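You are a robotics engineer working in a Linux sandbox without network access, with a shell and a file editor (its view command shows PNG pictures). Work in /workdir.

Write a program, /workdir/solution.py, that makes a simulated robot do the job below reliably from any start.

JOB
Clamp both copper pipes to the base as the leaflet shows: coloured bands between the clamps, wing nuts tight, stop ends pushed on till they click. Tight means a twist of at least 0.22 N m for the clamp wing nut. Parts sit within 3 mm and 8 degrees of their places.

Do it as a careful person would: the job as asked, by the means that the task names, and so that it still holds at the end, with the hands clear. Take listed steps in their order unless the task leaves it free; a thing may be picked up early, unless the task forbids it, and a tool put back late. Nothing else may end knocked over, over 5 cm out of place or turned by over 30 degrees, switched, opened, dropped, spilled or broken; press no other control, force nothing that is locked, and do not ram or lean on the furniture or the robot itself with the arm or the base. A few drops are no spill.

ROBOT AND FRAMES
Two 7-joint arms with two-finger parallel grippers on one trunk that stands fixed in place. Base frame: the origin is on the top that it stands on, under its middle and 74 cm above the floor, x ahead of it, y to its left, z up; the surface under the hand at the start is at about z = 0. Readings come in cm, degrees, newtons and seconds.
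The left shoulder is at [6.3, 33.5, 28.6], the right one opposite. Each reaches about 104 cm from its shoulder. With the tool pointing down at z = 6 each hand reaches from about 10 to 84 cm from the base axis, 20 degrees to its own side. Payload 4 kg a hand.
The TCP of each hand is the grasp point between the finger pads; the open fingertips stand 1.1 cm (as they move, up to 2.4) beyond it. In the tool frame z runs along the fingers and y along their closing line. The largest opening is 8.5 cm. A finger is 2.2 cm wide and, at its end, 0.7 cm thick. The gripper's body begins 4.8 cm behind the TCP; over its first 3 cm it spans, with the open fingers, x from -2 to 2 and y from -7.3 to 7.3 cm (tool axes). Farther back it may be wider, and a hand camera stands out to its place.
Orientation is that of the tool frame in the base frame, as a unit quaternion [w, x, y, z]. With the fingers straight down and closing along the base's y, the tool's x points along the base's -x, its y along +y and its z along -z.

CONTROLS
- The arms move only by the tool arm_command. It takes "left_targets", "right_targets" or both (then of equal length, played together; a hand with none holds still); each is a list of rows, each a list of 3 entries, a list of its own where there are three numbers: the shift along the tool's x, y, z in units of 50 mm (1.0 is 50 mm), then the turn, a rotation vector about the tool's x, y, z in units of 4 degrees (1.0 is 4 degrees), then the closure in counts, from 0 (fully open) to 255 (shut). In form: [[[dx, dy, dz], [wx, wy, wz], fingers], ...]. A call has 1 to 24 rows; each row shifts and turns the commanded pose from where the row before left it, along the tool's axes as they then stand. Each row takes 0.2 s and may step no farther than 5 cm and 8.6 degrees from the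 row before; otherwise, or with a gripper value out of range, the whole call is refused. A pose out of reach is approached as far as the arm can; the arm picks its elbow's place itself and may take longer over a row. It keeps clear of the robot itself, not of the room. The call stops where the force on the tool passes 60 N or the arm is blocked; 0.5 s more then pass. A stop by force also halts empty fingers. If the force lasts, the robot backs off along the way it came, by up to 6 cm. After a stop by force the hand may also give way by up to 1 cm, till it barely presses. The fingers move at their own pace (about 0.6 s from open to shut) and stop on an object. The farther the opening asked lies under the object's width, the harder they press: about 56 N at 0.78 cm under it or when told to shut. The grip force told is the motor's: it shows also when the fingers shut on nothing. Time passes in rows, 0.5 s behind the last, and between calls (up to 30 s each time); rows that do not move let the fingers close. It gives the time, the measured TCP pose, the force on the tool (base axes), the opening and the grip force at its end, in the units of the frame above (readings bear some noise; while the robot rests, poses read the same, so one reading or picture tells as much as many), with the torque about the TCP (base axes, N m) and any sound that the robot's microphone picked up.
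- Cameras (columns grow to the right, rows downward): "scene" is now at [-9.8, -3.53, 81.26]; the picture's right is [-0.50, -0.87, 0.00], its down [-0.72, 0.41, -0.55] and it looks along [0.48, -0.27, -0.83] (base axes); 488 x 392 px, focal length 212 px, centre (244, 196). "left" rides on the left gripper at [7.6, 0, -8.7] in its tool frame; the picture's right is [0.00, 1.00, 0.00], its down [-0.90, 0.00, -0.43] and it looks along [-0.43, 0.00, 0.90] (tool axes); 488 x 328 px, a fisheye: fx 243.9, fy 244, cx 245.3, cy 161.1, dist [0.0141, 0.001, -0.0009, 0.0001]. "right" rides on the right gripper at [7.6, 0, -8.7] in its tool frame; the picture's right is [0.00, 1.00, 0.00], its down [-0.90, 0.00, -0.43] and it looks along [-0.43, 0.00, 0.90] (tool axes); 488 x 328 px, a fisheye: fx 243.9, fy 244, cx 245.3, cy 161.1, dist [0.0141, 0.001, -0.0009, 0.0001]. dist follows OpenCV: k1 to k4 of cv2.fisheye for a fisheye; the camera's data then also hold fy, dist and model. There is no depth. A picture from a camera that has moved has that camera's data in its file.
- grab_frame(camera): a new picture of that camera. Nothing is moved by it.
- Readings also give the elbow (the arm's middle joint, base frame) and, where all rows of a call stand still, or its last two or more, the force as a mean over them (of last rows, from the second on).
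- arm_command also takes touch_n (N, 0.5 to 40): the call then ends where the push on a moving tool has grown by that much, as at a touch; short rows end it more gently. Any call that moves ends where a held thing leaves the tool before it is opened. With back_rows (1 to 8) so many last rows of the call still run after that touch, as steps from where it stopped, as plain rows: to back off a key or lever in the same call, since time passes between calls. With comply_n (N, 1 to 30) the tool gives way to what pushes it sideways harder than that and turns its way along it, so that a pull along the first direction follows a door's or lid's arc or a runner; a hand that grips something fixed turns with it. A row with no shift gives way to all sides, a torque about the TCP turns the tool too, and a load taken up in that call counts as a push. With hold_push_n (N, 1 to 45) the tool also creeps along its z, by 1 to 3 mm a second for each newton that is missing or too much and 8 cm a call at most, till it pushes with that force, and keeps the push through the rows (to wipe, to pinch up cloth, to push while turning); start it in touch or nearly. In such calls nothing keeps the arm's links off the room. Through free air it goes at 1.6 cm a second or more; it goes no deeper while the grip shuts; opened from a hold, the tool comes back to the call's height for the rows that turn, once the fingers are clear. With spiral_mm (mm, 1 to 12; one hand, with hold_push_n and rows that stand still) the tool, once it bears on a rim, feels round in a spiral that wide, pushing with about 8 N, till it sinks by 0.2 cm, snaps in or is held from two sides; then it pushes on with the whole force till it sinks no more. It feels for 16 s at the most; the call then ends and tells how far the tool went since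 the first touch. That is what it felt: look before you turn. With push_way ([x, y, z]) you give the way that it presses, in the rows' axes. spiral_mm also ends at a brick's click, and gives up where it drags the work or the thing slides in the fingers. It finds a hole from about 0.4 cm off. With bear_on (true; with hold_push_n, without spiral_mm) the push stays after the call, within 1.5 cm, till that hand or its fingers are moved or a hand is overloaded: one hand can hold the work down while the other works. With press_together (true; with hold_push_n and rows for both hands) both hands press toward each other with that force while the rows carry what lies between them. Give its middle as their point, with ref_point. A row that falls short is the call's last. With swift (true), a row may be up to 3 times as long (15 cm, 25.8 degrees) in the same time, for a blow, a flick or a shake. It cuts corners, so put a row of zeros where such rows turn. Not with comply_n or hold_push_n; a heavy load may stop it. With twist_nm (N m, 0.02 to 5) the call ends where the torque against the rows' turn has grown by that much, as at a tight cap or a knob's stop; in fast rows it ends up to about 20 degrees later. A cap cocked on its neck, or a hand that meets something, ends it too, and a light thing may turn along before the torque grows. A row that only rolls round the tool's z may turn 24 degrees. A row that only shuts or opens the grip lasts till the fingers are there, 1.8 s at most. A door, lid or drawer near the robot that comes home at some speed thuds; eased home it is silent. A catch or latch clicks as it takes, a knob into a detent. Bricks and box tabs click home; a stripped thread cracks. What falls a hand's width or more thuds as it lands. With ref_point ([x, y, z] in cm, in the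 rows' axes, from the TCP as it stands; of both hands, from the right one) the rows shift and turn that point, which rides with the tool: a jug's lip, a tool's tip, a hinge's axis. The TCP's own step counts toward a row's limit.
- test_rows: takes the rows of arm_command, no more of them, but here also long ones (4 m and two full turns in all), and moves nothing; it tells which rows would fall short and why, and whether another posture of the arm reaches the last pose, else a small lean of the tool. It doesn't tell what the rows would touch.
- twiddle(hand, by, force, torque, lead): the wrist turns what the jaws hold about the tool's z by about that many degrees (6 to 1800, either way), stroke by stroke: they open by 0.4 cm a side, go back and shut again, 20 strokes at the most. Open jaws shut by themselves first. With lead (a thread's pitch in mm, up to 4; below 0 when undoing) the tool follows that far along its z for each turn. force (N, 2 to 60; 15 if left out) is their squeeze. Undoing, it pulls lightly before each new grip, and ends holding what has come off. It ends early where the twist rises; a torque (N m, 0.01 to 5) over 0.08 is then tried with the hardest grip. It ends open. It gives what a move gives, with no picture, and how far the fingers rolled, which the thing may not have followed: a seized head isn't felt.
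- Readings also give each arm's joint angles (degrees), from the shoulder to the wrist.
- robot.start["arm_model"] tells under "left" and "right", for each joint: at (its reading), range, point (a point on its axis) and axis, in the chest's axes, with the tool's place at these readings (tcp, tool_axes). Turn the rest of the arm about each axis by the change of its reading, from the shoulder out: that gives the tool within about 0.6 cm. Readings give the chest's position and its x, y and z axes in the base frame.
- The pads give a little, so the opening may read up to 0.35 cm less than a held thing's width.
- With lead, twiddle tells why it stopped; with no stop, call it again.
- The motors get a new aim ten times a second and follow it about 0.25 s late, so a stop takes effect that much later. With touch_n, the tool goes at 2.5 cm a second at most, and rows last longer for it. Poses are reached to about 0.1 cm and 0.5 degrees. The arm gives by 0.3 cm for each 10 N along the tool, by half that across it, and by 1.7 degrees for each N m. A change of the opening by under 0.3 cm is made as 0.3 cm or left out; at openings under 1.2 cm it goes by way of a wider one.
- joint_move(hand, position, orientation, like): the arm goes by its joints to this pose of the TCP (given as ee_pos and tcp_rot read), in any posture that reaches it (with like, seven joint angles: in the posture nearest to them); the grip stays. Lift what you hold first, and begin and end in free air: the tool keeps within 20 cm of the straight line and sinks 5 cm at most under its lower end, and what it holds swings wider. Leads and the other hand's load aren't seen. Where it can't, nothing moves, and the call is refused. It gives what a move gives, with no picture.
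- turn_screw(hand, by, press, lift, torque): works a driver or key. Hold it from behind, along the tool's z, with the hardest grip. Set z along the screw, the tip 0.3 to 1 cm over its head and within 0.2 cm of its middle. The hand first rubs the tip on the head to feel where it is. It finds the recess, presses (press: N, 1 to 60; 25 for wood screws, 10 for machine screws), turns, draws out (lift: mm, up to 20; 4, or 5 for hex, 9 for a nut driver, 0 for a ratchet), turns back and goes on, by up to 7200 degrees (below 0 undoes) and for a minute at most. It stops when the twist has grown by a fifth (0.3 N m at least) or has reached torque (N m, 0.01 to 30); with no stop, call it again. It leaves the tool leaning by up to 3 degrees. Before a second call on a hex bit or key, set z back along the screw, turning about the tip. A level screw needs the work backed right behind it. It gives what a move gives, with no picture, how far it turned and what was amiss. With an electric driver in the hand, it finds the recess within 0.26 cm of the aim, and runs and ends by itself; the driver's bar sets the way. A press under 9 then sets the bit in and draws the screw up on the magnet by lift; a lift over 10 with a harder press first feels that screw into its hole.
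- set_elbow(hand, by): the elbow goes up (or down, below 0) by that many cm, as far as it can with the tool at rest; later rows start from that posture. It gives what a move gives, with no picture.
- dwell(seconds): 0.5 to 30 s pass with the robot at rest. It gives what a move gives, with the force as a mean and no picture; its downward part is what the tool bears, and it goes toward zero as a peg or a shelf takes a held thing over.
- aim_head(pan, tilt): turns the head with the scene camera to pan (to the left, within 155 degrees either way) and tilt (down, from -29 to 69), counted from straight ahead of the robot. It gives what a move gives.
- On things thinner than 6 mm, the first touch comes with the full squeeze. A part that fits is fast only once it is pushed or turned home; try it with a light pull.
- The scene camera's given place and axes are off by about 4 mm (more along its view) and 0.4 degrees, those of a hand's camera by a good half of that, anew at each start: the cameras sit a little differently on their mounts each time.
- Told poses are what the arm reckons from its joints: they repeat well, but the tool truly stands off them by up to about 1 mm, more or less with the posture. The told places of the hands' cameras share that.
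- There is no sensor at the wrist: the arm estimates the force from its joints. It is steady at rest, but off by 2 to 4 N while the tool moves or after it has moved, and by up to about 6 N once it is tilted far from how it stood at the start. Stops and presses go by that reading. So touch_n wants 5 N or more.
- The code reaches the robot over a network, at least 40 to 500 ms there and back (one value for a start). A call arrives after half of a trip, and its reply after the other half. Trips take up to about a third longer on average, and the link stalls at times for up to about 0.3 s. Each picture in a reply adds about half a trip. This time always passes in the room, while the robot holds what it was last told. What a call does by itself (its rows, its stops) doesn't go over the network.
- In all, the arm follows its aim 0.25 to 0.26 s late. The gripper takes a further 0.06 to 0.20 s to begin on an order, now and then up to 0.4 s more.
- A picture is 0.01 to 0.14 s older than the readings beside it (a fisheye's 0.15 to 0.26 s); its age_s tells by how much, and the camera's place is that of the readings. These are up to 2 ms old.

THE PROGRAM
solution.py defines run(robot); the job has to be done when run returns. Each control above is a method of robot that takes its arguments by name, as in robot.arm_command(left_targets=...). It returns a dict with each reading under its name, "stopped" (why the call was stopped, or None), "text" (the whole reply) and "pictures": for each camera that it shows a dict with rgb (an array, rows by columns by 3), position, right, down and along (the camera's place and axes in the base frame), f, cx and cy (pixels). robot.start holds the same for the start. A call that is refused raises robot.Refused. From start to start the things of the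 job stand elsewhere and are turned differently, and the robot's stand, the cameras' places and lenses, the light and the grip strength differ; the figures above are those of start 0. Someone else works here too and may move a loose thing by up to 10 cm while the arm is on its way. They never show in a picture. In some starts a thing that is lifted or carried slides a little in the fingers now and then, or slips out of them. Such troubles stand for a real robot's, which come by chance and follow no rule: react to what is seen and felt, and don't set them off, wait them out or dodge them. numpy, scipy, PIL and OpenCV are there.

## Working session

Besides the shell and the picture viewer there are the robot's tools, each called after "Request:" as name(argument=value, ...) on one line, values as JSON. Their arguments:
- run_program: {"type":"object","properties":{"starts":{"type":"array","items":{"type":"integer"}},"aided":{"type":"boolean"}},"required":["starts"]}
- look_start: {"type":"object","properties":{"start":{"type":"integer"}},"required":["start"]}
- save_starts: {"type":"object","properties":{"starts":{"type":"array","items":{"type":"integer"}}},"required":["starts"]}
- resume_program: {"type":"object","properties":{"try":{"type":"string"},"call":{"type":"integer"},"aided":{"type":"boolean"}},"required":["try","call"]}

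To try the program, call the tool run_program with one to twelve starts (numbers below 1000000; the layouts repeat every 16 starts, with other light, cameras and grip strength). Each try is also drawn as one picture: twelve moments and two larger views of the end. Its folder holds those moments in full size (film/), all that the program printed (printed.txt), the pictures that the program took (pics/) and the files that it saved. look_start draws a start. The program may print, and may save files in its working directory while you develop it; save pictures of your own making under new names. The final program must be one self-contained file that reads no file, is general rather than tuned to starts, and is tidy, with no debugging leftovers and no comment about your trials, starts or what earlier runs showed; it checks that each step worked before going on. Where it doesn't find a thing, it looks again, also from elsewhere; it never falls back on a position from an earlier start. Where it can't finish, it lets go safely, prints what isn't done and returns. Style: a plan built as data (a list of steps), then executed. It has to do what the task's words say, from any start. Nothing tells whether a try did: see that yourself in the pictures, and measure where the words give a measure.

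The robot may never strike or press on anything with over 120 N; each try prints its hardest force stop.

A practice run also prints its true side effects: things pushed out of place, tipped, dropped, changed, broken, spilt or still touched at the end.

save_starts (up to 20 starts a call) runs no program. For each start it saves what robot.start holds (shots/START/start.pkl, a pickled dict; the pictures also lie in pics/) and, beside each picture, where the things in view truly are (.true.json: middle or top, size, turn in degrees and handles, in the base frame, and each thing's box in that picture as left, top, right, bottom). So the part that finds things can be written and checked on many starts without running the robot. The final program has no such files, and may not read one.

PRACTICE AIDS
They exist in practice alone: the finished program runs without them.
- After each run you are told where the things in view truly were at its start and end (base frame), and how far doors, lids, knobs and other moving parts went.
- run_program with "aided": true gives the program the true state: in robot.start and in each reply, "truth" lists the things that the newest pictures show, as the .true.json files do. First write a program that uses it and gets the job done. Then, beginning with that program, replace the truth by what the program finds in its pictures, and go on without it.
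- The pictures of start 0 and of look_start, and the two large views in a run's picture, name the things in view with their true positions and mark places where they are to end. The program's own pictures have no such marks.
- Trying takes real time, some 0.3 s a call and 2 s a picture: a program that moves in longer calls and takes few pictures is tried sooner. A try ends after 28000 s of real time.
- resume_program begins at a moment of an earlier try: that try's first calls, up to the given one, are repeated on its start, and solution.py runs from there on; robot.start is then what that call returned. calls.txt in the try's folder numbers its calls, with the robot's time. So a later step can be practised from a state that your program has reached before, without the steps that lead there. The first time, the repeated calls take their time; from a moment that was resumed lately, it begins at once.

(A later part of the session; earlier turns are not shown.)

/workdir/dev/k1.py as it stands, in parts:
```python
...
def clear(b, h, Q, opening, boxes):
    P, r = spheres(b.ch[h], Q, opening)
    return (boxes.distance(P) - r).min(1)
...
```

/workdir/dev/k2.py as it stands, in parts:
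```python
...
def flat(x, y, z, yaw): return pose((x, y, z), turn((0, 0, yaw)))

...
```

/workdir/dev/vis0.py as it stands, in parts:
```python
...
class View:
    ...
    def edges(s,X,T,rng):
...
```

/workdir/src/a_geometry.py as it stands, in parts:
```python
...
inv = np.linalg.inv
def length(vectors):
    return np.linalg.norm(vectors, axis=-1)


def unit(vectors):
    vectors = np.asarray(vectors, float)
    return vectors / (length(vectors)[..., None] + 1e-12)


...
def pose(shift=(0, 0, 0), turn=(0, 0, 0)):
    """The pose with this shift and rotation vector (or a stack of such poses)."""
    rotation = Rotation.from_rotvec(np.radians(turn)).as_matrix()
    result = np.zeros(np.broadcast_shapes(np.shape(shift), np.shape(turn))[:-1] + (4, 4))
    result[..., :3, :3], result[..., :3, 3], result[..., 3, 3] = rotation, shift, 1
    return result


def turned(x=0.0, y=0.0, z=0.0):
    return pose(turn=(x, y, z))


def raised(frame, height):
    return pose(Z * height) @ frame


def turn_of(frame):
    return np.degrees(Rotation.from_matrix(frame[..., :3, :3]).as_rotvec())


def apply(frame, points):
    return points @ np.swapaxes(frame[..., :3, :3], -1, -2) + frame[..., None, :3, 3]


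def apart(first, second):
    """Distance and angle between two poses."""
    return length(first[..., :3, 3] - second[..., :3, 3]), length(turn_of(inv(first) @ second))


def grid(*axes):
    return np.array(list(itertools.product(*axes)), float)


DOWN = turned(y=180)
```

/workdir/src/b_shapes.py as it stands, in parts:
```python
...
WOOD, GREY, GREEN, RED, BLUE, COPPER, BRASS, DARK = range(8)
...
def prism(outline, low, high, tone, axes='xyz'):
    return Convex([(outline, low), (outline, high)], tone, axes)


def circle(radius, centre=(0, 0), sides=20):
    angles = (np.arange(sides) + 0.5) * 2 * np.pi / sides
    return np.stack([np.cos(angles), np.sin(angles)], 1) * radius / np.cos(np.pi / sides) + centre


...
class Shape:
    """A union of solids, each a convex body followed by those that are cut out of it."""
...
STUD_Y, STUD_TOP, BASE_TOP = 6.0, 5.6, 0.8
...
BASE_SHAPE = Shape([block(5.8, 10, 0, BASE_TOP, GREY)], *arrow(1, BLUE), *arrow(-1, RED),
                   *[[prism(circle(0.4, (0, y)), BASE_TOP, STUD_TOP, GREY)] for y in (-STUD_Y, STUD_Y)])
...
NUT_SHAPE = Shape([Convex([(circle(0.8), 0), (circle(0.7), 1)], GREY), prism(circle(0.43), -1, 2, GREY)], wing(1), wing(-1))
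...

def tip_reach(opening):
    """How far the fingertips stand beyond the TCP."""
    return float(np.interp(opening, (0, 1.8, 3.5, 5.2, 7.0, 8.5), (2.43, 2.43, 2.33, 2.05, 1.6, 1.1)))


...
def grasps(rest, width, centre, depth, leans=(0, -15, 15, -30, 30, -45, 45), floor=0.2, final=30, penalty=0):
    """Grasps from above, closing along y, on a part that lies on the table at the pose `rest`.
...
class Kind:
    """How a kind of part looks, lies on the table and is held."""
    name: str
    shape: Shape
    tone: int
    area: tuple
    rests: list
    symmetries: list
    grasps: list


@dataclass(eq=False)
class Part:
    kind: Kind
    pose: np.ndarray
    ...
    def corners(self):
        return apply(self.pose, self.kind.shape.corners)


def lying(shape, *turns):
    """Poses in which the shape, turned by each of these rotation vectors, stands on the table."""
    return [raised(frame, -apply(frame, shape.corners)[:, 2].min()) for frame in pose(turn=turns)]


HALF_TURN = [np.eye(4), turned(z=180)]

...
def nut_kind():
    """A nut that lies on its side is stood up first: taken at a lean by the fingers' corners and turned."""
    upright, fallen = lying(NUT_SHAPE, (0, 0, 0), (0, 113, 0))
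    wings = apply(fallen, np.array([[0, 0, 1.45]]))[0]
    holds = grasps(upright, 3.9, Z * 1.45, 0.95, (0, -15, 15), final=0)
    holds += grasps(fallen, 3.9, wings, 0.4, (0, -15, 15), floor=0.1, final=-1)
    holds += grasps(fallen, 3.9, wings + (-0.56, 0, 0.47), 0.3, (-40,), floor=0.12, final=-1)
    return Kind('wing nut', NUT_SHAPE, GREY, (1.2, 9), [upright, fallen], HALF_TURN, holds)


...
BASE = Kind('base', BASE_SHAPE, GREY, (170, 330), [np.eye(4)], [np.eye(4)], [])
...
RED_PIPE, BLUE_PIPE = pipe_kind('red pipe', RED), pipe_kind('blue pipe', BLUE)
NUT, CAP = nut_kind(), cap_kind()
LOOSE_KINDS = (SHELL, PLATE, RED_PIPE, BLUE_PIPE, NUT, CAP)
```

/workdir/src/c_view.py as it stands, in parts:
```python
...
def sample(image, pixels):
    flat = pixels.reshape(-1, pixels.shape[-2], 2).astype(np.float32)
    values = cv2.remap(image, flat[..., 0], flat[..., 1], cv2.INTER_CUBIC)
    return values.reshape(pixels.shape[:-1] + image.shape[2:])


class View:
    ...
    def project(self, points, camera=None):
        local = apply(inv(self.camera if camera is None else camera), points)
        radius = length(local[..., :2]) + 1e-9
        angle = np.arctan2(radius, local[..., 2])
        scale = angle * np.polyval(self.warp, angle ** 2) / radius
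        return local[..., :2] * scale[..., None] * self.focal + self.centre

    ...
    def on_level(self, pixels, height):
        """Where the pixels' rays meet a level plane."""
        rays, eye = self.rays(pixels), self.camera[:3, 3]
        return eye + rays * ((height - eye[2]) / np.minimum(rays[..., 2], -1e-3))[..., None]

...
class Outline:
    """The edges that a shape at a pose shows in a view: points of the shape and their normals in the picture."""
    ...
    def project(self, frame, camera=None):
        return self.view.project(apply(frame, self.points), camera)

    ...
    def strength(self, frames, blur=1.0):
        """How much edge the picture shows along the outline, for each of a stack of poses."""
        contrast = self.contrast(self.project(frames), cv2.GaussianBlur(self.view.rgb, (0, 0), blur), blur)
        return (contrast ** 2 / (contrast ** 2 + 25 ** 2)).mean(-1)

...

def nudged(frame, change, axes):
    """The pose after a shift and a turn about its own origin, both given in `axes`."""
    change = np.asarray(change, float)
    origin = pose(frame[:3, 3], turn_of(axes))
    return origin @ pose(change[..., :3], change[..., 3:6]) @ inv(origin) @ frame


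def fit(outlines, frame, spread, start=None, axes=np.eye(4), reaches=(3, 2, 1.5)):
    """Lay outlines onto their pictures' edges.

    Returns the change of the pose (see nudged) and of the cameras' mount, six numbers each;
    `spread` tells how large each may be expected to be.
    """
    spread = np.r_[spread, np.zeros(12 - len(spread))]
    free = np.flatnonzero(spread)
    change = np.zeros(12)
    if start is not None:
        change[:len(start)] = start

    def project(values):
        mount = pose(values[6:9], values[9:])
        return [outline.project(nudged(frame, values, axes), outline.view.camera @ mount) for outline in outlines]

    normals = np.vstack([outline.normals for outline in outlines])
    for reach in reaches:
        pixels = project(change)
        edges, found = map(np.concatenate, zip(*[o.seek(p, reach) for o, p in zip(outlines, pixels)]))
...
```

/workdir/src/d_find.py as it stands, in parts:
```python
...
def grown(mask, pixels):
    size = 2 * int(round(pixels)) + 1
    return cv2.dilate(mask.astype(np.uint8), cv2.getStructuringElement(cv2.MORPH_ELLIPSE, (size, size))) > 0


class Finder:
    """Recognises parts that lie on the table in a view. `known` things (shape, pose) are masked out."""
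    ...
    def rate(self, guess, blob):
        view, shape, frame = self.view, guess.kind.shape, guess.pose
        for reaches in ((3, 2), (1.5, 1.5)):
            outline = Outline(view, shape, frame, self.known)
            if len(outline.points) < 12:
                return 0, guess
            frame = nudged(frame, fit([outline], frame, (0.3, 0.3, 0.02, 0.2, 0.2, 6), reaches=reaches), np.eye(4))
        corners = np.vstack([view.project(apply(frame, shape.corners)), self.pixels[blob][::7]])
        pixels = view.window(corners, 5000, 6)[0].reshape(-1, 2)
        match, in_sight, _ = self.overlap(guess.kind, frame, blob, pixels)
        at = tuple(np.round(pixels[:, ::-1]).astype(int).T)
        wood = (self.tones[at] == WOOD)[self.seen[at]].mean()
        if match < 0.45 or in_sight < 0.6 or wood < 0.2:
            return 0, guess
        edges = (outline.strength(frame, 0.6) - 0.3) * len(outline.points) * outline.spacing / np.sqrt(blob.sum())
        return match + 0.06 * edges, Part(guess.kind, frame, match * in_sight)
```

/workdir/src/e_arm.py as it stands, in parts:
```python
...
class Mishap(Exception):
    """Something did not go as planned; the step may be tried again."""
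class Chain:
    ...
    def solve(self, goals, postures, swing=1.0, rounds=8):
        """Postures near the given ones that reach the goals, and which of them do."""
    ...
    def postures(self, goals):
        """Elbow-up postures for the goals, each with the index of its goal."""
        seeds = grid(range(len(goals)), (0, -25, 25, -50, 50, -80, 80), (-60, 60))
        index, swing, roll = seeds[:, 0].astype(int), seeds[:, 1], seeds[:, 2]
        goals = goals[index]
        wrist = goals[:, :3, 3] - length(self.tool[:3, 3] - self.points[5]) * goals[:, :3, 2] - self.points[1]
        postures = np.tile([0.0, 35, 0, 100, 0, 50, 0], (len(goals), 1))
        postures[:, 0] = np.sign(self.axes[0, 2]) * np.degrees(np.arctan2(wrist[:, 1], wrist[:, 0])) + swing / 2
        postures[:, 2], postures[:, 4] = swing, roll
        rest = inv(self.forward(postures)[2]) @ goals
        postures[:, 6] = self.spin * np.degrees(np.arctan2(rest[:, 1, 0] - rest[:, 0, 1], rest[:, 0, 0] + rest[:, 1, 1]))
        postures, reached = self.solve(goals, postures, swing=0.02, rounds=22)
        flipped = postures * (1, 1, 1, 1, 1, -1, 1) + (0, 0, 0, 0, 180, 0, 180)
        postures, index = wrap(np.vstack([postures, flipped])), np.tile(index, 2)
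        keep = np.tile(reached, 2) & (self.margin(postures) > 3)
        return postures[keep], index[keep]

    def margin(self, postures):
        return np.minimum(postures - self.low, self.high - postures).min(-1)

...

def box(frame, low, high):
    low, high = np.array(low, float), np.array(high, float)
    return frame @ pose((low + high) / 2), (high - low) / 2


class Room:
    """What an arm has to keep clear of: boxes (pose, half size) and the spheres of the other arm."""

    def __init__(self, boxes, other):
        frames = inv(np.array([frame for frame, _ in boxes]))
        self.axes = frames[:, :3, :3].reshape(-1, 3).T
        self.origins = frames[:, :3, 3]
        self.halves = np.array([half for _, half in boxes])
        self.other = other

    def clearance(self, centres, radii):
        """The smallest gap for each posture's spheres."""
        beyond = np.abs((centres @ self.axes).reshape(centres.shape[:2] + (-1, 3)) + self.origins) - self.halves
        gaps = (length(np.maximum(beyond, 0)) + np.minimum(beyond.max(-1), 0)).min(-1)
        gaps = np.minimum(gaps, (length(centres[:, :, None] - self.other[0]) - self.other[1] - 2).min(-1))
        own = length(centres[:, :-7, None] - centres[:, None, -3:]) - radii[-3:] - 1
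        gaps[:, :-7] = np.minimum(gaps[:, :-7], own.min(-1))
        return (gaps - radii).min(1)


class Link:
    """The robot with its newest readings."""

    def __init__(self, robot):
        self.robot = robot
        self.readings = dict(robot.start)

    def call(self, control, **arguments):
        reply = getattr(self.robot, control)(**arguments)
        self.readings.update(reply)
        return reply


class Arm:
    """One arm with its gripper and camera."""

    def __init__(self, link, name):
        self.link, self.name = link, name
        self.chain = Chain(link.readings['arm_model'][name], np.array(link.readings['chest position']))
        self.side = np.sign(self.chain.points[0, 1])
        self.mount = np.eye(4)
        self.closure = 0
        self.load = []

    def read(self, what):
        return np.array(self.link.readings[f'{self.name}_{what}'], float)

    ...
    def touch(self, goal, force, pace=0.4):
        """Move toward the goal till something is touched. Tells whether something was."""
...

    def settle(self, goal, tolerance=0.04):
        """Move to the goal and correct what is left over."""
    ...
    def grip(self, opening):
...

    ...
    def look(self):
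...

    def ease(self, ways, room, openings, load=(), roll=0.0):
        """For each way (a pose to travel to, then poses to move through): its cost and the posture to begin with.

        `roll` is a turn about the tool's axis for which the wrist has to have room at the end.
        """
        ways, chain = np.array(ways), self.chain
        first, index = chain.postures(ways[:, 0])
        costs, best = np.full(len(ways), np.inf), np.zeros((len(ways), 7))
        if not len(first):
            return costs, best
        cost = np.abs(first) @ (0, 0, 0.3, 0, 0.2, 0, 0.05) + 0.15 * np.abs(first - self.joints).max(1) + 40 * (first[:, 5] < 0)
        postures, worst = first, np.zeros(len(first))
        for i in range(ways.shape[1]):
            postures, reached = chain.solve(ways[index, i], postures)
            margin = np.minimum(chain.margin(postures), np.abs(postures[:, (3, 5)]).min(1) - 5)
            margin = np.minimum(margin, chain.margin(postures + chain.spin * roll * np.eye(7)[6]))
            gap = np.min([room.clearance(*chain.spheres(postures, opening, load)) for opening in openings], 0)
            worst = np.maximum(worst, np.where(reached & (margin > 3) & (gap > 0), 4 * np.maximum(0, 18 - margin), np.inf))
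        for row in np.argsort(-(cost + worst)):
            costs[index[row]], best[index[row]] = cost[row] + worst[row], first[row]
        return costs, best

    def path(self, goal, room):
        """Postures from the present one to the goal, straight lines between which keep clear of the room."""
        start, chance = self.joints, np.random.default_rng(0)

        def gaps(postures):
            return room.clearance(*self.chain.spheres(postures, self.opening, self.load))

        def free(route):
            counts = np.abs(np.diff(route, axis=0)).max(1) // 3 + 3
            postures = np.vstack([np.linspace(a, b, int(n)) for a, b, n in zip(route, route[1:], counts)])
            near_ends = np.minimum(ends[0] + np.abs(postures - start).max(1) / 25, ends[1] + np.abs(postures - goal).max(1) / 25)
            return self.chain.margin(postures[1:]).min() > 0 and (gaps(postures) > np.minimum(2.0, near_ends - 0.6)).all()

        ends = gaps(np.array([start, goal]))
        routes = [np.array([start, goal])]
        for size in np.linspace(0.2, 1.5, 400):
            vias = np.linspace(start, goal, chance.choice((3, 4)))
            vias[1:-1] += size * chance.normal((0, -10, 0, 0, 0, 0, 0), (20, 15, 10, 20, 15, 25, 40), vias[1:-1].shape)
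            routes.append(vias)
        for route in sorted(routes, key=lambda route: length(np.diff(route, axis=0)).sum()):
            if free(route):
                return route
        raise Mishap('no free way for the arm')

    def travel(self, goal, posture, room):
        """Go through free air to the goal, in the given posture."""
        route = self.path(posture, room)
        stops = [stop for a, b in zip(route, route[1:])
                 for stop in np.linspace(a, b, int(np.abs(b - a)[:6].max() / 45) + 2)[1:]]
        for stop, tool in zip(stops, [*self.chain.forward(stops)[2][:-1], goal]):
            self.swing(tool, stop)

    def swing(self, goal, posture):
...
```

View /workdir/v/a.png

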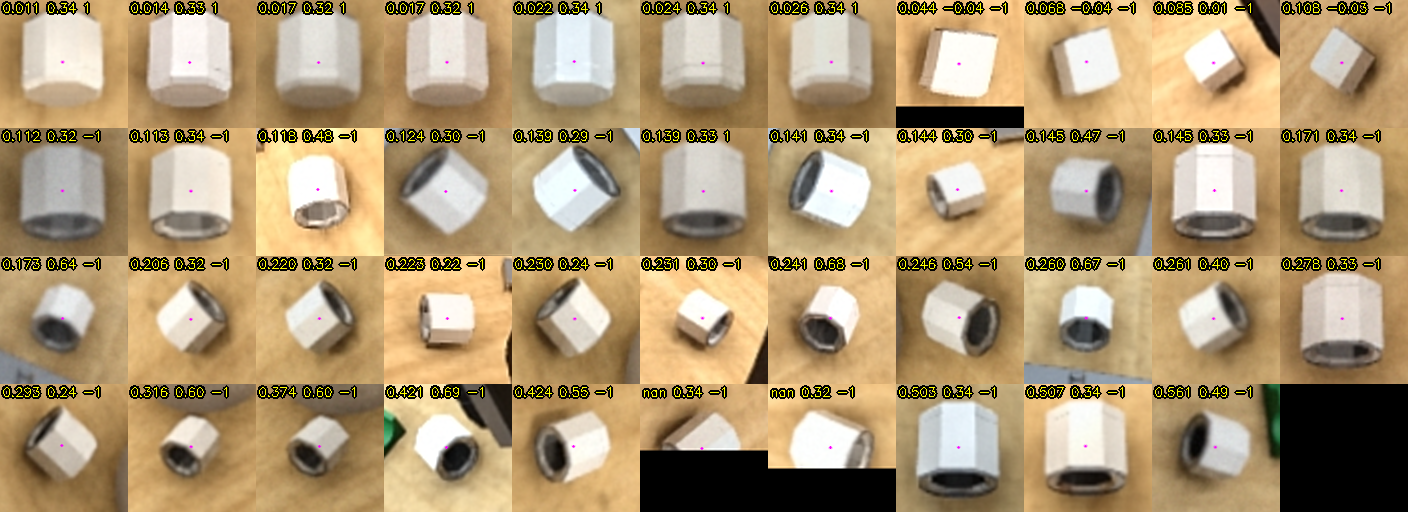

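```bash
cd /workdir; python3 - <<'E'
s=open('src/d_find.py').read()
s=s.replace('''        return match + 0.06 * edges, Part(guess.kind, frame, match * in_sight)
''','''        if guess.kind is CAP:
            frame = socket_checked(view, frame)
        return match + 0.06 * edges, Part(guess.kind, frame, in_sight * (match + outline.support(frame)) / 2)


def socket_checked(view, frame):
    """A stop end's pose, turned round if the end in sight proves to be the other one."""
    eye = apply(inv(frame), view.camera[None, :3, 3])[0]
    end, across = np.sign(eye[0]), np.linspace(-1.2, 1.2, 25)
    if unit(eye - 1.42 * end * X)[0] * end < 0.2:
        return frame
    spots = grid([1.42 * end], across, across)
    spots = spots[length(spots[:, 1:] * (1, 1.35)) < 1.21]
    light = np.log(np.maximum(sample(view.rgb, view.project(apply(frame, spots))).sum(-1), 0) + 10)
    terms = np.c_[spots, spots[:, 2] ** 2]
    plain = np.std(light - terms @ np.linalg.lstsq(terms, light, rcond=None)[0]) < 0.06
    return frame if plain == (end > 0) else frame @ turned(z=180)


def track(view, shape, frame, ranges, spread, others=(), axes=None):
    """Find a shape near a pose by its edges. Returns its pose and the share of its outline that is borne out.

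    `ranges` holds, for the three shifts and the three turns (in `axes`, else the shape's own),
    how far to search to either side and in what steps.
    """
    axes = frame if axes is None else axes
    outline = Outline(view, shape, frame, others)
    if len(outline.points) < 20:
        return frame, 0.0
    changes = grid(*[np.arange(-round(far / step), round(far / step) + 1) * step if far else [0] for far, step in ranges])
    scale = view.focal[0] / length(frame[:3, 3] - view.camera[:3, 3])
    blur = max(1.0, 0.5 * scale * max(step for _, step in ranges[:3]))
    merit = np.concatenate([outline.strength(nudged(frame, changes[i:i + 2000], axes), blur)
                            for i in range(0, len(changes), 2000)])
    merit -= 0.02 * length(changes / np.maximum([far for far, _ in ranges], 1e-6))
    frame = nudged(frame, changes[merit.argmax()], axes)
    for reaches in ((2 * blur + 1, blur + 1), (1.5, 1.5)):
        outline = Outline(view, shape, frame, others)
        if len(outline.points) < 20:
            return frame, 0.0
        frame = nudged(frame, fit([outline], frame, spread, axes=axes, reaches=reaches), axes)
    return frame, outline.support(frame)
''').replace("if match < 0.45 or in_sight","if match < 0.38 or in_sight")
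s=s.replace('''        edges = (outline.strength(frame, 0.6) - 0.3) * len(outline.points) * outline.spacing / np.sqrt(blob.sum())
        if guess.kind is CAP:
            frame = socket_checked(view, frame)
        return match + 0.06 * edges, Part(guess.kind, frame, in_sight * (match + outline.support(frame)) / 2)
''','''        edges = (outline.strength(frame, 0.6) - 0.3) * len(outline.points) * outline.spacing / np.sqrt(blob.sum())
        score = in_sight * (match + outline.support(frame)) / 2
        return match + 0.06 * edges, Part(guess.kind, socket_checked(view, frame) if guess.kind is CAP else frame, score)
''')
open('src/d_find.py','w').write(s)

s=open('src/c_view.py').read()
s=s.replace("def fit(outlines, frame, spread, start=None, axes=np.eye(4), reaches=(3, 2, 1.5)):","def fit(outlines, frame, spread, axes=np.eye(4), reaches=(3, 2, 1.5)):").replace("    if start is not None:\n        change[:len(start)] = start\n","")
s=s.replace("def nudged(frame, change, axes):","def nudged(frame, change, axes=np.eye(4)):")
s=s.replace('''    values = cv2.remap(image''','''    if not flat.size:
        return np.zeros(pixels.shape[:-1] + image.shape[2:])
    values = cv2.remap(image''') if 0 else s
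open('src/c_view.py','w').write(s)

s=open('src/b_shapes.py').read()
s=s.replace("0.3, (-40,), floor=0.12","0.3, (40,), floor=0.12")
s=s.replace("    grasps: list\n\n\n@dataclass(eq=False)\nclass Part:","    grasps: list\n    tipping: tuple = ()\n\n\n@dataclass(eq=False)\nclass Part:")
s=s.replace('''    """How a kind of part looks, lies on the table and is held."""''','''    """How a kind of part looks, lies on the table and is held.

    `tipping` lists further poses in which it may be let go, each with the rest that it then tips into.
    """''')
s=s.replace("upright, fallen = lying(NUT_SHAPE, (0, 0, 0), (0, 113, 0))","upright, fallen, leaning = lying(NUT_SHAPE, (0, 0, 0), (0, 113, 0), (0, 20, 0))").replace("[upright, fallen], HALF_TURN, holds)","[upright, fallen], HALF_TURN, holds, ((leaning, upright),))")
s=s.replace('''

def tip_reach(''','''
COLUMNS = ((4.9, (6, 33), 34), (4.9, (6, -33), 34), (5.6, (0, 0), 9))
TRUNK_SHAPE = Shape(*[[prism(circle(radius, centre), 0, height, GREY)] for radius, centre, height in COLUMNS],
                    [prism(grid((-6, 8), (-3, 3)), 6, 13, DARK)])


def tip_reach(''',1)
open('src/b_shapes.py','w').write(s)

s=open('src/e_arm.py').read()
s=s.replace('''    """What an arm has to keep clear of: boxes (pose, half size) and the spheres of the other arm."""

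    def __init__(self, boxes, other):''','''    """What an arm has to keep clear of: boxes (pose, half size), bulky things on a map and the other arm's spheres."""

    def __init__(self, boxes, bulky, other):''')
s=s.replace("        self.other = other\n","        self.to_bulky = ndimage.distance_transform_edt(~bulky) - 0.5\n        self.other = other\n")
s=s.replace("        gaps = np.minimum(gaps, (length(centres[:, :, None] - self.other[0])","        gaps = np.minimum(gaps, np.hypot(self.to_bulky[cell_of(centres)], np.maximum(centres[..., 2] - BULKY_HEIGHT, 0)))\n        gaps = np.minimum(gaps, (length(centres[:, :, None] - self.other[0])")
s=s.replace("def box(frame, low, high):",'''MAP = np.stack(np.meshgrid(np.arange(-20.0, 100), np.arange(-110.0, 111), [0.0], indexing='ij'), -1)[:, :, 0]
BULKY_HEIGHT = 7.0


def cell_of(points):
    cells = np.clip(np.round(points[..., :2] - MAP[0, 0, :2]), 0, np.subtract(MAP.shape[:2], 1)).astype(int)
    return cells[..., 0], cells[..., 1]


def box(frame, low, high):''')
s=s.replace("        self.readings = dict(robot.start)\n","        self.readings = dict(robot.start)\n        self.heard = ''\n").replace("        self.readings.update(reply)\n","        self.readings.update(reply)\n        self.heard += str(reply.get('heard') or '')\n").replace('"""The robot with its newest readings."""','"""The robot with its newest readings and what it has heard."""')
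s=s.replace('''            postures, reached = chain.solve(ways[index, i], postures)
''','''            postures, reached = chain.solve(ways[index, i], postures, rounds=6)
''')
s=s.replace("        keep = np.tile(reached, 2) & (self.margin(postures) > 3)\n        return postures[keep], index[keep]","        keep = np.flatnonzero(np.tile(reached, 2) & (self.margin(postures) > 3))\n        keep = keep[np.unique(np.c_[index, postures[:, (2, 5)] // 12][keep], axis=0, return_index=True)[1]]\n        return postures[keep], index[keep]")
s=s.replace('''    def ease(self, ways, room, openings, load=(), roll=0.0):''','''    def ease(self, ways, room, openings, roll=0.0):''').replace("chain.spheres(postures, opening, load)) for opening","chain.spheres(postures, opening)) for opening")
s=s.replace("        self.load = []\n","        self.held = None\n")
s=s.replace('''        start, chance = self.joints, np.random.default_rng(0)
''','''        start, chance = self.joints, np.random.default_rng(0)
        load = self.held.spheres() if self.held else ()
''').replace("self.opening, self.load))","self.opening, load))")
s=s.replace('''        route = self.path(posture, room)
''','''        if np.abs(posture - self.joints).max() < 6:
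            self.move(goal)
            return
        route = self.path(posture, room)
''')
s=s.replace('''"""One arm with its gripper and camera."""''','''"""One arm with its gripper and camera. `held` is the part in its fingers, posed in the tool frame."""''')
open('src/e_arm.py','w').write(s)

s=open('src/b_shapes.py').read()
s=s.replace('''        return apply(self.pose, self.kind.shape.corners)
''','''        return apply(self.pose, self.kind.shape.corners)

    def spheres(self):
        """A row of spheres (x, y, z, radius) that hold the part."""
        low, high = self.kind.shape.low, self.kind.shape.high
        along = np.eye(3)[np.argmax(high - low)] * (high - low)
        centres = (low + high) / 2 + np.linspace(-0.45, 0.45, int(length(along) / 2.5) + 1)[:, None] * along
        return [(*centre, length(high - low - along) / 2) for centre in apply(self.pose, centres)]
''')
open('src/b_shapes.py','w').write(s)
E
cat > src/f_bench.py <<'E'


# ---------------------------------------------------------------- what is known of the bench

FIXED = (0, 1)
SITE = np.array([5.0, 21.5])


class Bench:
    """The base with the parts fitted to it (posed in its frame), the loose parts and the bare table."""

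    def __init__(self):
        self.base = None
        self.fitted = []
        self.loose = []
        self.bare = np.zeros(MAP.shape[:2], bool)
        self.fixtures = [box(np.eye(4), (-300, -300, -50), (300, 300, 0)), box(np.eye(4), (-4, -3, 6), (8, 3, 12.5)),
                         box(pose((-1, 0, 10), (0, -7, 0)), (-3.5, -3.5, 0), (3.5, 3.5, 80))]
        self.fixtures += [box(pose((*centre, 0), Z * angle), (-r, -r / 2, 0), (r, r / 2, height + 2))
                          for r, centre, height in COLUMNS for angle in (0, 45, 90, 135)]

    def assembly(self, but=None):
        """The base and what is on it, as (shape, pose)."""
        return [(BASE_SHAPE, self.base)] + [(part.kind.shape, self.base @ part.pose) for part in self.fitted if part is not but]

    def within(self, points, half_size):
        """Whether the points lie over a rectangle about the base's middle."""
        return (np.abs(apply(inv(self.base), points)[..., :2]) < half_size).all(-1)

    def bulky(self):
        taken = ~self.bare
        if self.base is not None:
            taken &= ~self.within(MAP, (7.5, 11.5))
        return ndimage.binary_opening(taken, np.ones((7, 7)))

    def boxes(self, but=None, assembly=True):
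        def around(part, frame):
            return box(frame @ part.pose, part.kind.shape.low - 0.2, part.kind.shape.high + 0.2)

        boxes = self.fixtures + [around(part, np.eye(4)) for part in self.loose if part is not but and part.score > 0.6]
        if assembly and self.base is not None:
            boxes += [box(self.base, (-5.9, -10.1, 0), (5.9, 10.1, BASE_TOP))]
            boxes += [box(self.base, (-0.5, y - 0.5, 0), (0.5, y + 0.5, STUD_TOP)) for y in (-STUD_Y, STUD_Y)]
            boxes += [around(part, self.base) for part in self.fitted]
        return boxes

    def note_fixtures(self):
        """Add the pipes' holders and the leaflet, which leans back behind the base, to what is kept clear of."""
        self.fixtures += [box(pose(part.centre * (1, 1, 0), Z * turn_of(part.pose)[2]), (-5.5, -2.4, 0), (10, 2.4, 1.1))
                          for part in self.loose if part.kind in (RED_PIPE, BLUE_PIPE)]
        x, y = self.base[:2, 3]
        behind = self.bulky() & (MAP[..., 0] > x + 10) & (np.abs(MAP[..., 1] - y) < 11)
        columns = np.flatnonzero(behind.any(0))
        if len(columns) > 10:
            edge = MAP[behind.argmax(0)[columns], columns]
            slope, front = np.polyfit(edge[:, 1] - y, edge[:, 0], 1)
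            foot = pose((front - 1, y, 0), Z * -np.degrees(np.arctan(slope)))
            self.fixtures.append(box(foot @ turned(y=35), (0, -33, 0), (20, 33, 34)))

    def notice(self, view, near, within):
        """Bring the map, and the list of loose parts within a distance of a place, up to date from a view."""
        finder = Finder(view, [(TRUNK_SHAPE, np.eye(4))] + self.assembly())

        def look_up(image, points):
            pixels = np.clip(np.round(view.project(points)).astype(int), 0, view.size - 1)
            return image[pixels[..., 1], pixels[..., 0]]

        wood = finder.seen & ~grown(finder.tones != WOOD, 1)
        self.bare |= look_up(wood, MAP) & (length(MAP - view.camera[:3, 3]) < 1.8 * view.camera[2, 3])
        self.loose = [part for part in self.loose if length(part.centre[:2] - near[:2]) > within
                      or look_up(wood, (part.corners + part.corners.mean(0)) / 2).mean() < 0.8]
        found = finder.parts(LOOSE_KINDS, near, within)
        for part in found:
            rivals = [old for old in self.loose if length(old.corners.mean(0)[:2] - part.corners.mean(0)[:2]) < 2.4]
            if all(part.score > old.score - 0.05 for old in rivals):
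                self.loose = [old for old in self.loose if old not in rivals] + [part]
        return found

    def measure_base(self, view, others=()):
        others = [*others, *self.assembly()[1:]]
        spread = (0.3, 0.3, 0.1, 0.4, 0.4, 2)
        near = [(0.6, 0.15)] * 2 + [FIXED] * 3 + [(3, 1)]
        wide = [(12, 0.6)] * 2 + [FIXED] * 3 + [(24, 4)]
        level = pose(self.base[:3, 3] * (1, 1, 0), Z * turn_of(self.base)[2])
        base, support = track(view, BASE_SHAPE, level, near, spread, others)
        if support < 0.7:
            base = track(view, BASE_SHAPE, level, wide, spread, others)[0]
            base, support = track(view, BASE_SHAPE, base, near, spread, others)
        if support < 0.7:
            raise Mishap('the base is not seen where it was')
        self.base = base

    def free_spots(self, part, shoulder):
        """Places on the bare table, clear of the job's site and handy for an arm, the best first."""
        taken = ~self.bare | self.within(MAP, SITE + (2, 1))
        taken &= length(MAP[..., :2] - part.centre[:2]) > 3 + 9 * self.within(part.centre[None], SITE + 4).any() * -1
        for other in self.loose:
            if other is not part:
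                taken[cell_of(np.array(other.spheres()))] = True
        room = ndimage.distance_transform_edt(~taken)
        size = length(part.corners - part.centre).max()
        cost = (np.abs(length(MAP[..., :2] - shoulder[:2]) - 42) + 0.2 * length(MAP - self.base[:3, 3])
                - 3 * np.minimum(room, size + 7))
        cost[(room < size + 3) | (MAP[..., 0] < 15)] = np.inf
        spots = []
        while len(spots) < 2 and np.isfinite(cost.min()):
            spots.append(MAP[np.unravel_index(cost.argmin(), cost.shape)])
            cost[length(MAP - spots[-1]) < 12] = np.inf
        return spots
E
python3 - <<'E'
s=open('/workdir/src/f_bench.py').read()
s=s.replace('''        taken = ~self.bare | self.within(MAP, SITE + (2, 1))
        taken &= length(MAP[..., :2] - part.centre[:2]) > 3 + 9 * self.within(part.centre[None], SITE + 4).any() * -1
''','''        taken = (~self.bare & (length(MAP - part.centre) > 4)) | self.within(MAP, SITE + (2, 1))
''')
open('/workdir/src/f_bench.py','w').write(s)
E
cat > src/g_handle.py <<'E'


# ---------------------------------------------------------------- fetching and carrying parts

FACING_BACK = turned(x=180)
CARRY_HEIGHT = 10.0


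@dataclass
class Move:
    """One pick and place: the part's pose as it is taken, and as it is let go.

    `rest` is the pose that it then comes to on the table, or None if it goes to its place on the base.
    """
    arm: Arm
    grasp: Grasp
    start: np.ndarray
    posture: np.ndarray
    end: np.ndarray
    rest: np.ndarray = None


def gape(width):
    """The opening with which a thing of this width is approached and left."""
    return min(8.5, width + 1.4)


def viewpoint(tool):
    """Where the hand looks at a part from before it takes it."""
    return tool @ pose((1.5, 0, -8))


def overhead(tool, kind, frame):
    """The tool's pose when the part that it holds at `frame` has been lifted to the height for carrying."""
    return raised(tool, CARRY_HEIGHT - apply(frame, kind.shape.corners)[:, 2].min())


class Handler:
    """Moves the arms about the bench, finds parts and brings them to where they can be fitted."""

    def __init__(self, robot):
        self.link = Link(robot)
        self.arms = [Arm(self.link, name) for name in ('left', 'right')]
        self.bench = Bench()
        self.last_seen = None
        self.parking = {}
        for arm in self.arms:
            tool = pose((28, 62 * arm.side, 30)) @ FACING_BACK
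            postures = arm.chain.postures(tool[None])[0]
            self.parking[arm] = tool, postures[np.abs(postures[:, (2, 4)]).sum(1).argmin()]

    def other(self, arm):
        return self.arms[1 - self.arms.index(arm)]

    def room(self, arm, parked=False, **choice):
        """The arm's room, with the other arm as it stands or as it will when parked."""
        other = self.other(arm)
        centres, radii = other.chain.spheres(self.parking[other][1] if parked else other.joints, 8.5)
        return Room(self.bench.boxes(**choice), self.bench.bulky(), (centres[0], radii))

    def park(self, arm):
        if length(arm.tool[:3, 3] - self.parking[arm][0][:3, 3]) > 3:
            arm.travel(*self.parking[arm], self.room(arm))

    def go(self, arm, ways, opening=None, roll=0.0, bias=0.0):
        """Travel to the beginning of the easiest of the ways; returns its index."""
        costs, postures = arm.ease(ways, self.room(arm, assembly=False), [opening or arm.opening], roll)
        best = np.argmin(costs + bias)
        if np.isinf(costs[best]):
            raise Mishap(f'a place is out of reach of the {arm.name} arm')
        arm.travel(ways[best][0], postures[best], self.room(arm))
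        return best

    def handiest(self, ways):
        """The arm that does best on these ways, with the other one parked."""
        arm = min(self.arms, key=lambda arm: arm.ease(ways, self.room(arm, True, assembly=False), [8.5])[0].min()
                  + 0.5 * length(ways[0][0][:3, 3] - arm.chain.points[1]))
        self.park(self.other(arm))
        return arm

    # ---- looking

    def survey(self, arm, round_):
        """Views of one arm's half of the bench; each round takes them from elsewhere."""
        self.park(self.other(arm))
        arm.grip(8.5)
        stations = ((22, 60), (27, 36), (25, 12), (45, 12), (45, 36), (42, 60))
        shift, height, heading = (((0, 0), 30, 0), ((5, -10), 22, 90), ((2, 8), 24, -90))[round_]
        for x, y in np.add(stations, shift):
            try:
                self.go(arm, [[pose((x, y * arm.side, height), Z * heading * arm.side) @ FACING_BACK]])
            except Mishap:
                continue
            yield arm.look()

    def take_in(self, view):
        return self.bench.notice(view, view.on_level(view.centre - (0, 50), 0), 0.75 * view.camera[2, 3])

    def calibrate(self, arm):
        """Find how the hand's camera sits, from views of the base between which only the wrist rolls."""
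        self.park(self.other(arm))
        self.go(arm, [[pose(self.bench.base[:3, 3] + 15 * Z) @ FACING_BACK]])
        tool, posture, views = arm.tool, arm.joints, []
        for roll in np.array([110, 0, -110]) * (1 if posture[6] > 0 else -1):
            arm.swing(tool @ turned(z=arm.chain.spin * (roll - posture[6])), np.r_[posture[:6], roll])
            views.append(arm.look())
        self.bench.measure_base(views[1])
        base = self.bench.base
        for reaches in ((10, 7, 4), (3, 2, 1.5), (1.5, 1.5)):
            outlines = [Outline(view, BASE_SHAPE, base) for view in views]
            change = fit(outlines, base, (1, 1, 0.05, 0.5, 0.5, 3, 0.3, 0.3, 1, 0.5, 0.5, 0.1), reaches=reaches)
            base, mount = nudged(base, change), inv(views[0].told) @ views[0].camera @ pose(change[6:9], change[9:])
            for view in views:
                view.camera = view.told @ mount
        if min(outline.support(base) for outline in outlines) < 0.7:
            raise Mishap('the views of the base do not agree')
        arm.mount, self.bench.base = mount, base

    def look_around(self):
        """Find the base, set the cameras right by it and list the loose parts."""
        for round_ in range(3):
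            views = [(arm, view) for arm in self.arms for view in self.survey(arm, round_)]
            bases = [base for _, view in views for base in Finder(view).parts([BASE], view.camera[:3, 3], 45)]
            if any(base.score > 0.75 for base in bases):
                break
        else:
            raise Mishap('the base is not to be found')
        self.bench = Bench()
        self.bench.base = max(bases, key=lambda base: base.score).pose
        for arm in self.arms[::-1]:
            self.calibrate(arm)
        for arm, view in views:
            view.camera = view.told @ arm.mount
            self.take_in(view)
        self.bench.note_fixtures()

    def search(self, kind):
        """Look for a loose part of this kind: about where one was last seen, then all over the bench."""
        def views():
            if self.last_seen is not None:
                for heading in (0, 120, -120):
                    ways = [[pose((*self.last_seen[:2], 20), Z * (heading + change)) @ FACING_BACK @ pose(X * -3)]
                            for change in (0, 30, -30)]
                    try:
                        arm = self.handiest(ways)
                        arm.grip(8.5)
                        self.go(arm, ways)
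                    except Mishap:
                        continue
                    yield arm.look()
            for round_, arm in itertools.product(range(3), self.arms):
                yield from self.survey(arm, round_)

        for view in views():
            if any(part.kind is kind and part.score > 0.55 for part in self.take_in(view)):
                return
        raise Mishap(f'no {kind.name} is to be found')

    # ---- planning

    def holds(self, kind, frames, way, but, step=None):
        """Cost and posture of holding a part at each of the frames, by arm and grasp.

        `way` makes the tool's poses from its pose at the part and the part's.
        """
        costs = np.full((len(frames), 2, len(kind.grasps)), np.inf)
        postures = np.zeros(costs.shape + (7,))
        rooms = [self.room(arm, True, but=but, assembly=step is None) for arm in self.arms]
        for width in {grasp.width for grasp in kind.grasps}:
            pairs = [(f, g) for f, frame in enumerate(frames) for g, grasp in enumerate(kind.grasps)
                     if grasp.width == width and (frame @ grasp.tool)[2, 2] < (-0.8 if step else -0.55)
                     and (grasp.final or not step)]
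            if not pairs:
                continue
            tools = np.array([frames[f] @ kind.grasps[g].tool for f, g in pairs])
            ways = [way(tool, frames[f]) for tool, (f, _) in zip(tools, pairs)]
            f, g = np.transpose(pairs)
            for a, (arm, room) in enumerate(zip(self.arms, rooms)):
                cost, postures[f, a, g] = arm.ease(ways, room, (width, gape(width)), step.roll if step else 0)
                costs[f, a, g] = cost + 0.5 * length(tools[:, :3, 3] - arm.chain.points[1])
                if step:
                    costs[f, a, g] += step.blindness(tools, self.bench.base)
        return costs, postures

    def plan(self, part, step=None, staged=True):
        """The first move that brings the part toward the step's place (without a step: to a free spot), and its cost."""
        kind = part.kind

        def taking(frames):
            frames = [frame @ symmetry for frame in frames for symmetry in kind.symmetries]
            costs, postures = self.holds(kind, frames, lambda tool, at: [viewpoint(tool), tool, overhead(tool, kind, at)], part)
            return (costs + [grasp.penalty for grasp in kind.grasps]).reshape(-1, len(kind.symmetries), *costs.shape[1:]), postures

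        def first_move(ends, rests, remaining):
            total = start[0][:, None] + remaining[None]
            s, e, a, g = np.unravel_index(total.argmin(), total.shape)
            return Move(self.arms[a], kind.grasps[g], part.pose @ kind.symmetries[s], postures[s, a, g], ends[e], rests[e]), total.min()

        start, postures = taking([part.pose])
        if np.isinf(start.min()):
            return None, np.inf
        places, placing = [], np.zeros((0,) + start.shape[2:])
        best = None, np.inf
        if step:
            places = [self.bench.base @ place for place in step.places]
            placing = self.holds(kind, places, lambda tool, at: step.way(tool, at, self.bench.base), part, step)[0]
            best = first_move(places, [None] * len(places), placing)
            if best[1] < 300 or not staged:
                return best

        stances = [(rest, rest) for rest in kind.rests] + list(kind.tipping)
        arms = sorted(self.arms, key=lambda arm: start[0, :, self.arms.index(arm)].min())
        spots = [self.bench.free_spots(part, arm.chain.points[1]) for arm in arms]
        for spot in [spot for pair in itertools.zip_longest(*spots) for spot in pair if spot is not None]:
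            stages = [(pose(spot, Z * heading) @ stance, pose(spot, Z * heading) @ rest)
                      for heading in range(0, 360, 45) for stance, rest in stances
                      if step or stance is rest and apart(rest[:3, :3], rest[:3, :3]) is None]
            ends, rests = zip(*stages)
            leaving = self.holds(kind, ends, lambda tool, at: [overhead(tool, kind, at), tool], part)[0] + 150
            remaining = leaving
            if step:
                retaking, remaining = taking(rests)[0].min(1), leaving + np.inf
                for _ in range(3):
                    onward = np.concatenate([placing, remaining]).min(0)
                    remaining = leaving + (retaking + onward).min((1, 2), keepdims=True)
            best = min(best, first_move(ends, rests, remaining), key=lambda pair: pair[1])
            if np.isfinite(best[1]):
                break
        return best

    def choose(self, step):
        """The loose part that is best for the step."""
        for _ in range(2):
            parts = sorted((part for part in self.bench.loose if part.kind is step.kind), key=lambda part: -part.score)[:5]
            if not parts:
                self.search(step.kind)
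                continue
            if len(parts) == 1:
                return parts[0]
            height = (self.bench.base @ step.places[0])[2, :3]

            def cost(part):
                direct = self.plan(part, step, staged=False)[1]
                return (min(direct, 400) + 600 * max(0, 0.75 - part.score) + 100 * length(part.pose[2, :3] - height) * (direct > 400)
                        - 60 * self.bench.within(part.corners, SITE).any())
            return min(parts, key=cost)
        raise Mishap(f'no {step.kind.name} is to be found')

    # ---- moving parts

    def inspect(self, arm, part):
        """Look at a part from close by; returns it as it is now."""
        bench, self.last_seen = self.bench, part.centre
        view = arm.look()
        bench.loose = [other for other in bench.loose if other is not part]
        found = [new for new in bench.notice(view, part.centre, 14) if new.kind is part.kind]
        if not found:
            raise Mishap(f'the {part.kind.name} is not where it was')
        part = min(found, key=lambda new: length(new.centre - part.centre))
        bench.loose = [other for other in bench.loose if length(other.centre - part.centre) > 1.5] + [part]
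        return part

    def take(self, part, step=None):
        """Take a loose part and lift it. Returns the move for which it was taken."""
        looked_from = None
        for _ in range(6):
            move, cost = self.plan(part, step)
            if np.isinf(cost):
                ways = [[pose(part.centre + 13 * Z, Z * heading) @ turned(y=lean) @ DOWN]
                        for heading in range(0, 360, 45) for lean in (0, 25)]
                if looked_from is not None:
                    part.score = min(part.score, 0.61)
                    raise Mishap(f'the {part.kind.name} cannot be taken as it lies')
                arm = self.handiest(ways)
                self.go(arm, ways)
            else:
                arm, tool = move.arm, move.start @ move.grasp.tool
                self.park(self.other(arm))
                arm.grip(gape(move.grasp.width))
                arm.travel(viewpoint(tool), move.posture, self.room(arm))
                if looked_from is not None and np.less(apart(looked_from, viewpoint(tool)), (2, 15)).all():
                    self.grab(arm, part, move.start, move.grasp)
                    return move
            looked_from, part = arm.tool, self.inspect(arm, part)
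        raise Mishap(f'the {part.kind.name} looks different each time')

    def grab(self, arm, part, frame, grasp):
        tool = frame @ grasp.tool
        arm.move(tool @ pose(Z * -3.5))
        if arm.touch(tool, 12, pace=0.5):
            raise Mishap(f'the fingers met something on their way to the {part.kind.name}')
        arm.settle(tool, 0.07)
        arm.grip(grasp.width - 0.9)
        if not -0.45 < arm.opening - grasp.width < 0.25:
            raise Mishap(f'the fingers did not close on the {part.kind.name} as they should')
        arm.held, arm.grasp = Part(part.kind, inv(arm.tool) @ frame), grasp
        self.bench.loose = [other for other in self.bench.loose if other is not part]
        arm.move(overhead(tool, part.kind, frame))

    def measure_held(self, arm, view):
        """Find how the part sits in the fingers now."""
        held = arm.held
        slide = 2.4 if held.kind.shape.high[0] > 8 else 1.0
        ranges = [(slide, 0.12), FIXED, (1.0, 0.12), FIXED, (20, 4), FIXED]
        frame, support = track(view, held.kind.shape, view.tool @ held.pose, ranges, (0.2, 0.1, 0.2, 1, 3, 1), axes=view.tool)
        if support < 0.5:
            raise Mishap(f'the {held.kind.name} is not seen in the fingers as it should be')
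        held.pose = inv(view.tool) @ frame

    def set_down(self, arm, ends, rests):
        """Put the held part on the table at the easiest of these poses."""
        kind, width = arm.held.kind, arm.grasp.width
        tools = [end @ inv(arm.held.pose) for end in ends]
        best = self.go(arm, [[overhead(tool, kind, end), raised(tool, 0.5)] for tool, end in zip(tools, ends)], gape(width))
        arm.move(raised(tools[best], 2))
        arm.touch(raised(tools[best], -0.4), 6, pace=0.25)
        self.let_go(arm, gape(width))
        self.bench.loose.append(Part(kind, rests[best], 0.7))
        return self.bench.loose[-1]

    def let_go(self, arm, opening):
        arm.held = None
        arm.grip(opening)
        arm.move(raised(arm.tool, 8))

    def recover(self):
        """After a mishap: put down what is still held, open the hands and lift them clear."""
        for arm in self.arms:
            if arm.held:
                self.last_seen = arm.tool[:3, 3]
                if arm.opening < arm.grasp.width - 0.6:
                    arm.held = None
            try:
                if not arm.held and arm.tool[2, 3] < 12:
                    arm.grip(min(8.5, arm.opening + 1.2))
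                arm.touch(raised(arm.tool, max(0.1, 14 - arm.tool[2, 3])), 25, pace=0.5)
                if arm.held:
                    part = Part(arm.held.kind, arm.tool @ arm.held.pose)
                    rest = min(part.kind.rests, key=lambda rest: length(rest[2, :3] - part.pose[2, :3]))
                    ends = [pose(spot, Z * heading) @ rest for spot in self.bench.free_spots(part, arm.chain.points[1])
                            for heading in range(0, 360, 30)]
                    if ends:
                        self.set_down(arm, ends, ends)
            except Mishap:
                pass
            if arm.held:
                arm.touch(raised(arm.tool, -arm.tool[2, 3]), 6)
                self.let_go(arm, gape(arm.grasp.width))
E
python3 - <<'E'
s=open('/workdir/src/g_handle.py').read()
s=s.replace('''        stances = [(rest, rest) for rest in kind.rests] + list(kind.tipping)
''','''        stances = [(rest, rest) for rest in (kind.rests if step else [part.nearest_rest()])] + list(kind.tipping)
''').replace('''for stance, rest in stances
                      if step or stance is rest and apart(rest[:3, :3], rest[:3, :3]) is None]''','''for stance, rest in stances]''')
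s=s.replace("                    rest = min(part.kind.rests, key=lambda rest: length(rest[2, :3] - part.pose[2, :3]))\n","                    rest = part.nearest_rest()\n")
open('/workdir/src/g_handle.py','w').write(s)
s=open('/workdir/src/b_shapes.py').read()
s=s.replace('''    def spheres(self):''','''    def nearest_rest(self):
        """The way to lie on the table that takes the least turning."""
        ups = [(self.pose @ symmetry)[2, :3] for symmetry in self.kind.symmetries]
        return min(self.kind.rests[::-1], key=lambda rest: length(rest[2, :3] - ups).min())

    def spheres(self):''')
open('/workdir/src/b_shapes.py','w').write(s)
s=open('/workdir/src/e_arm.py').read()
s=s.replace("        self.held = None\n","        self.held = self.grasp = None\n")
open('/workdir/src/e_arm.py','w').write(s)
E
```

```text
(no output)
```

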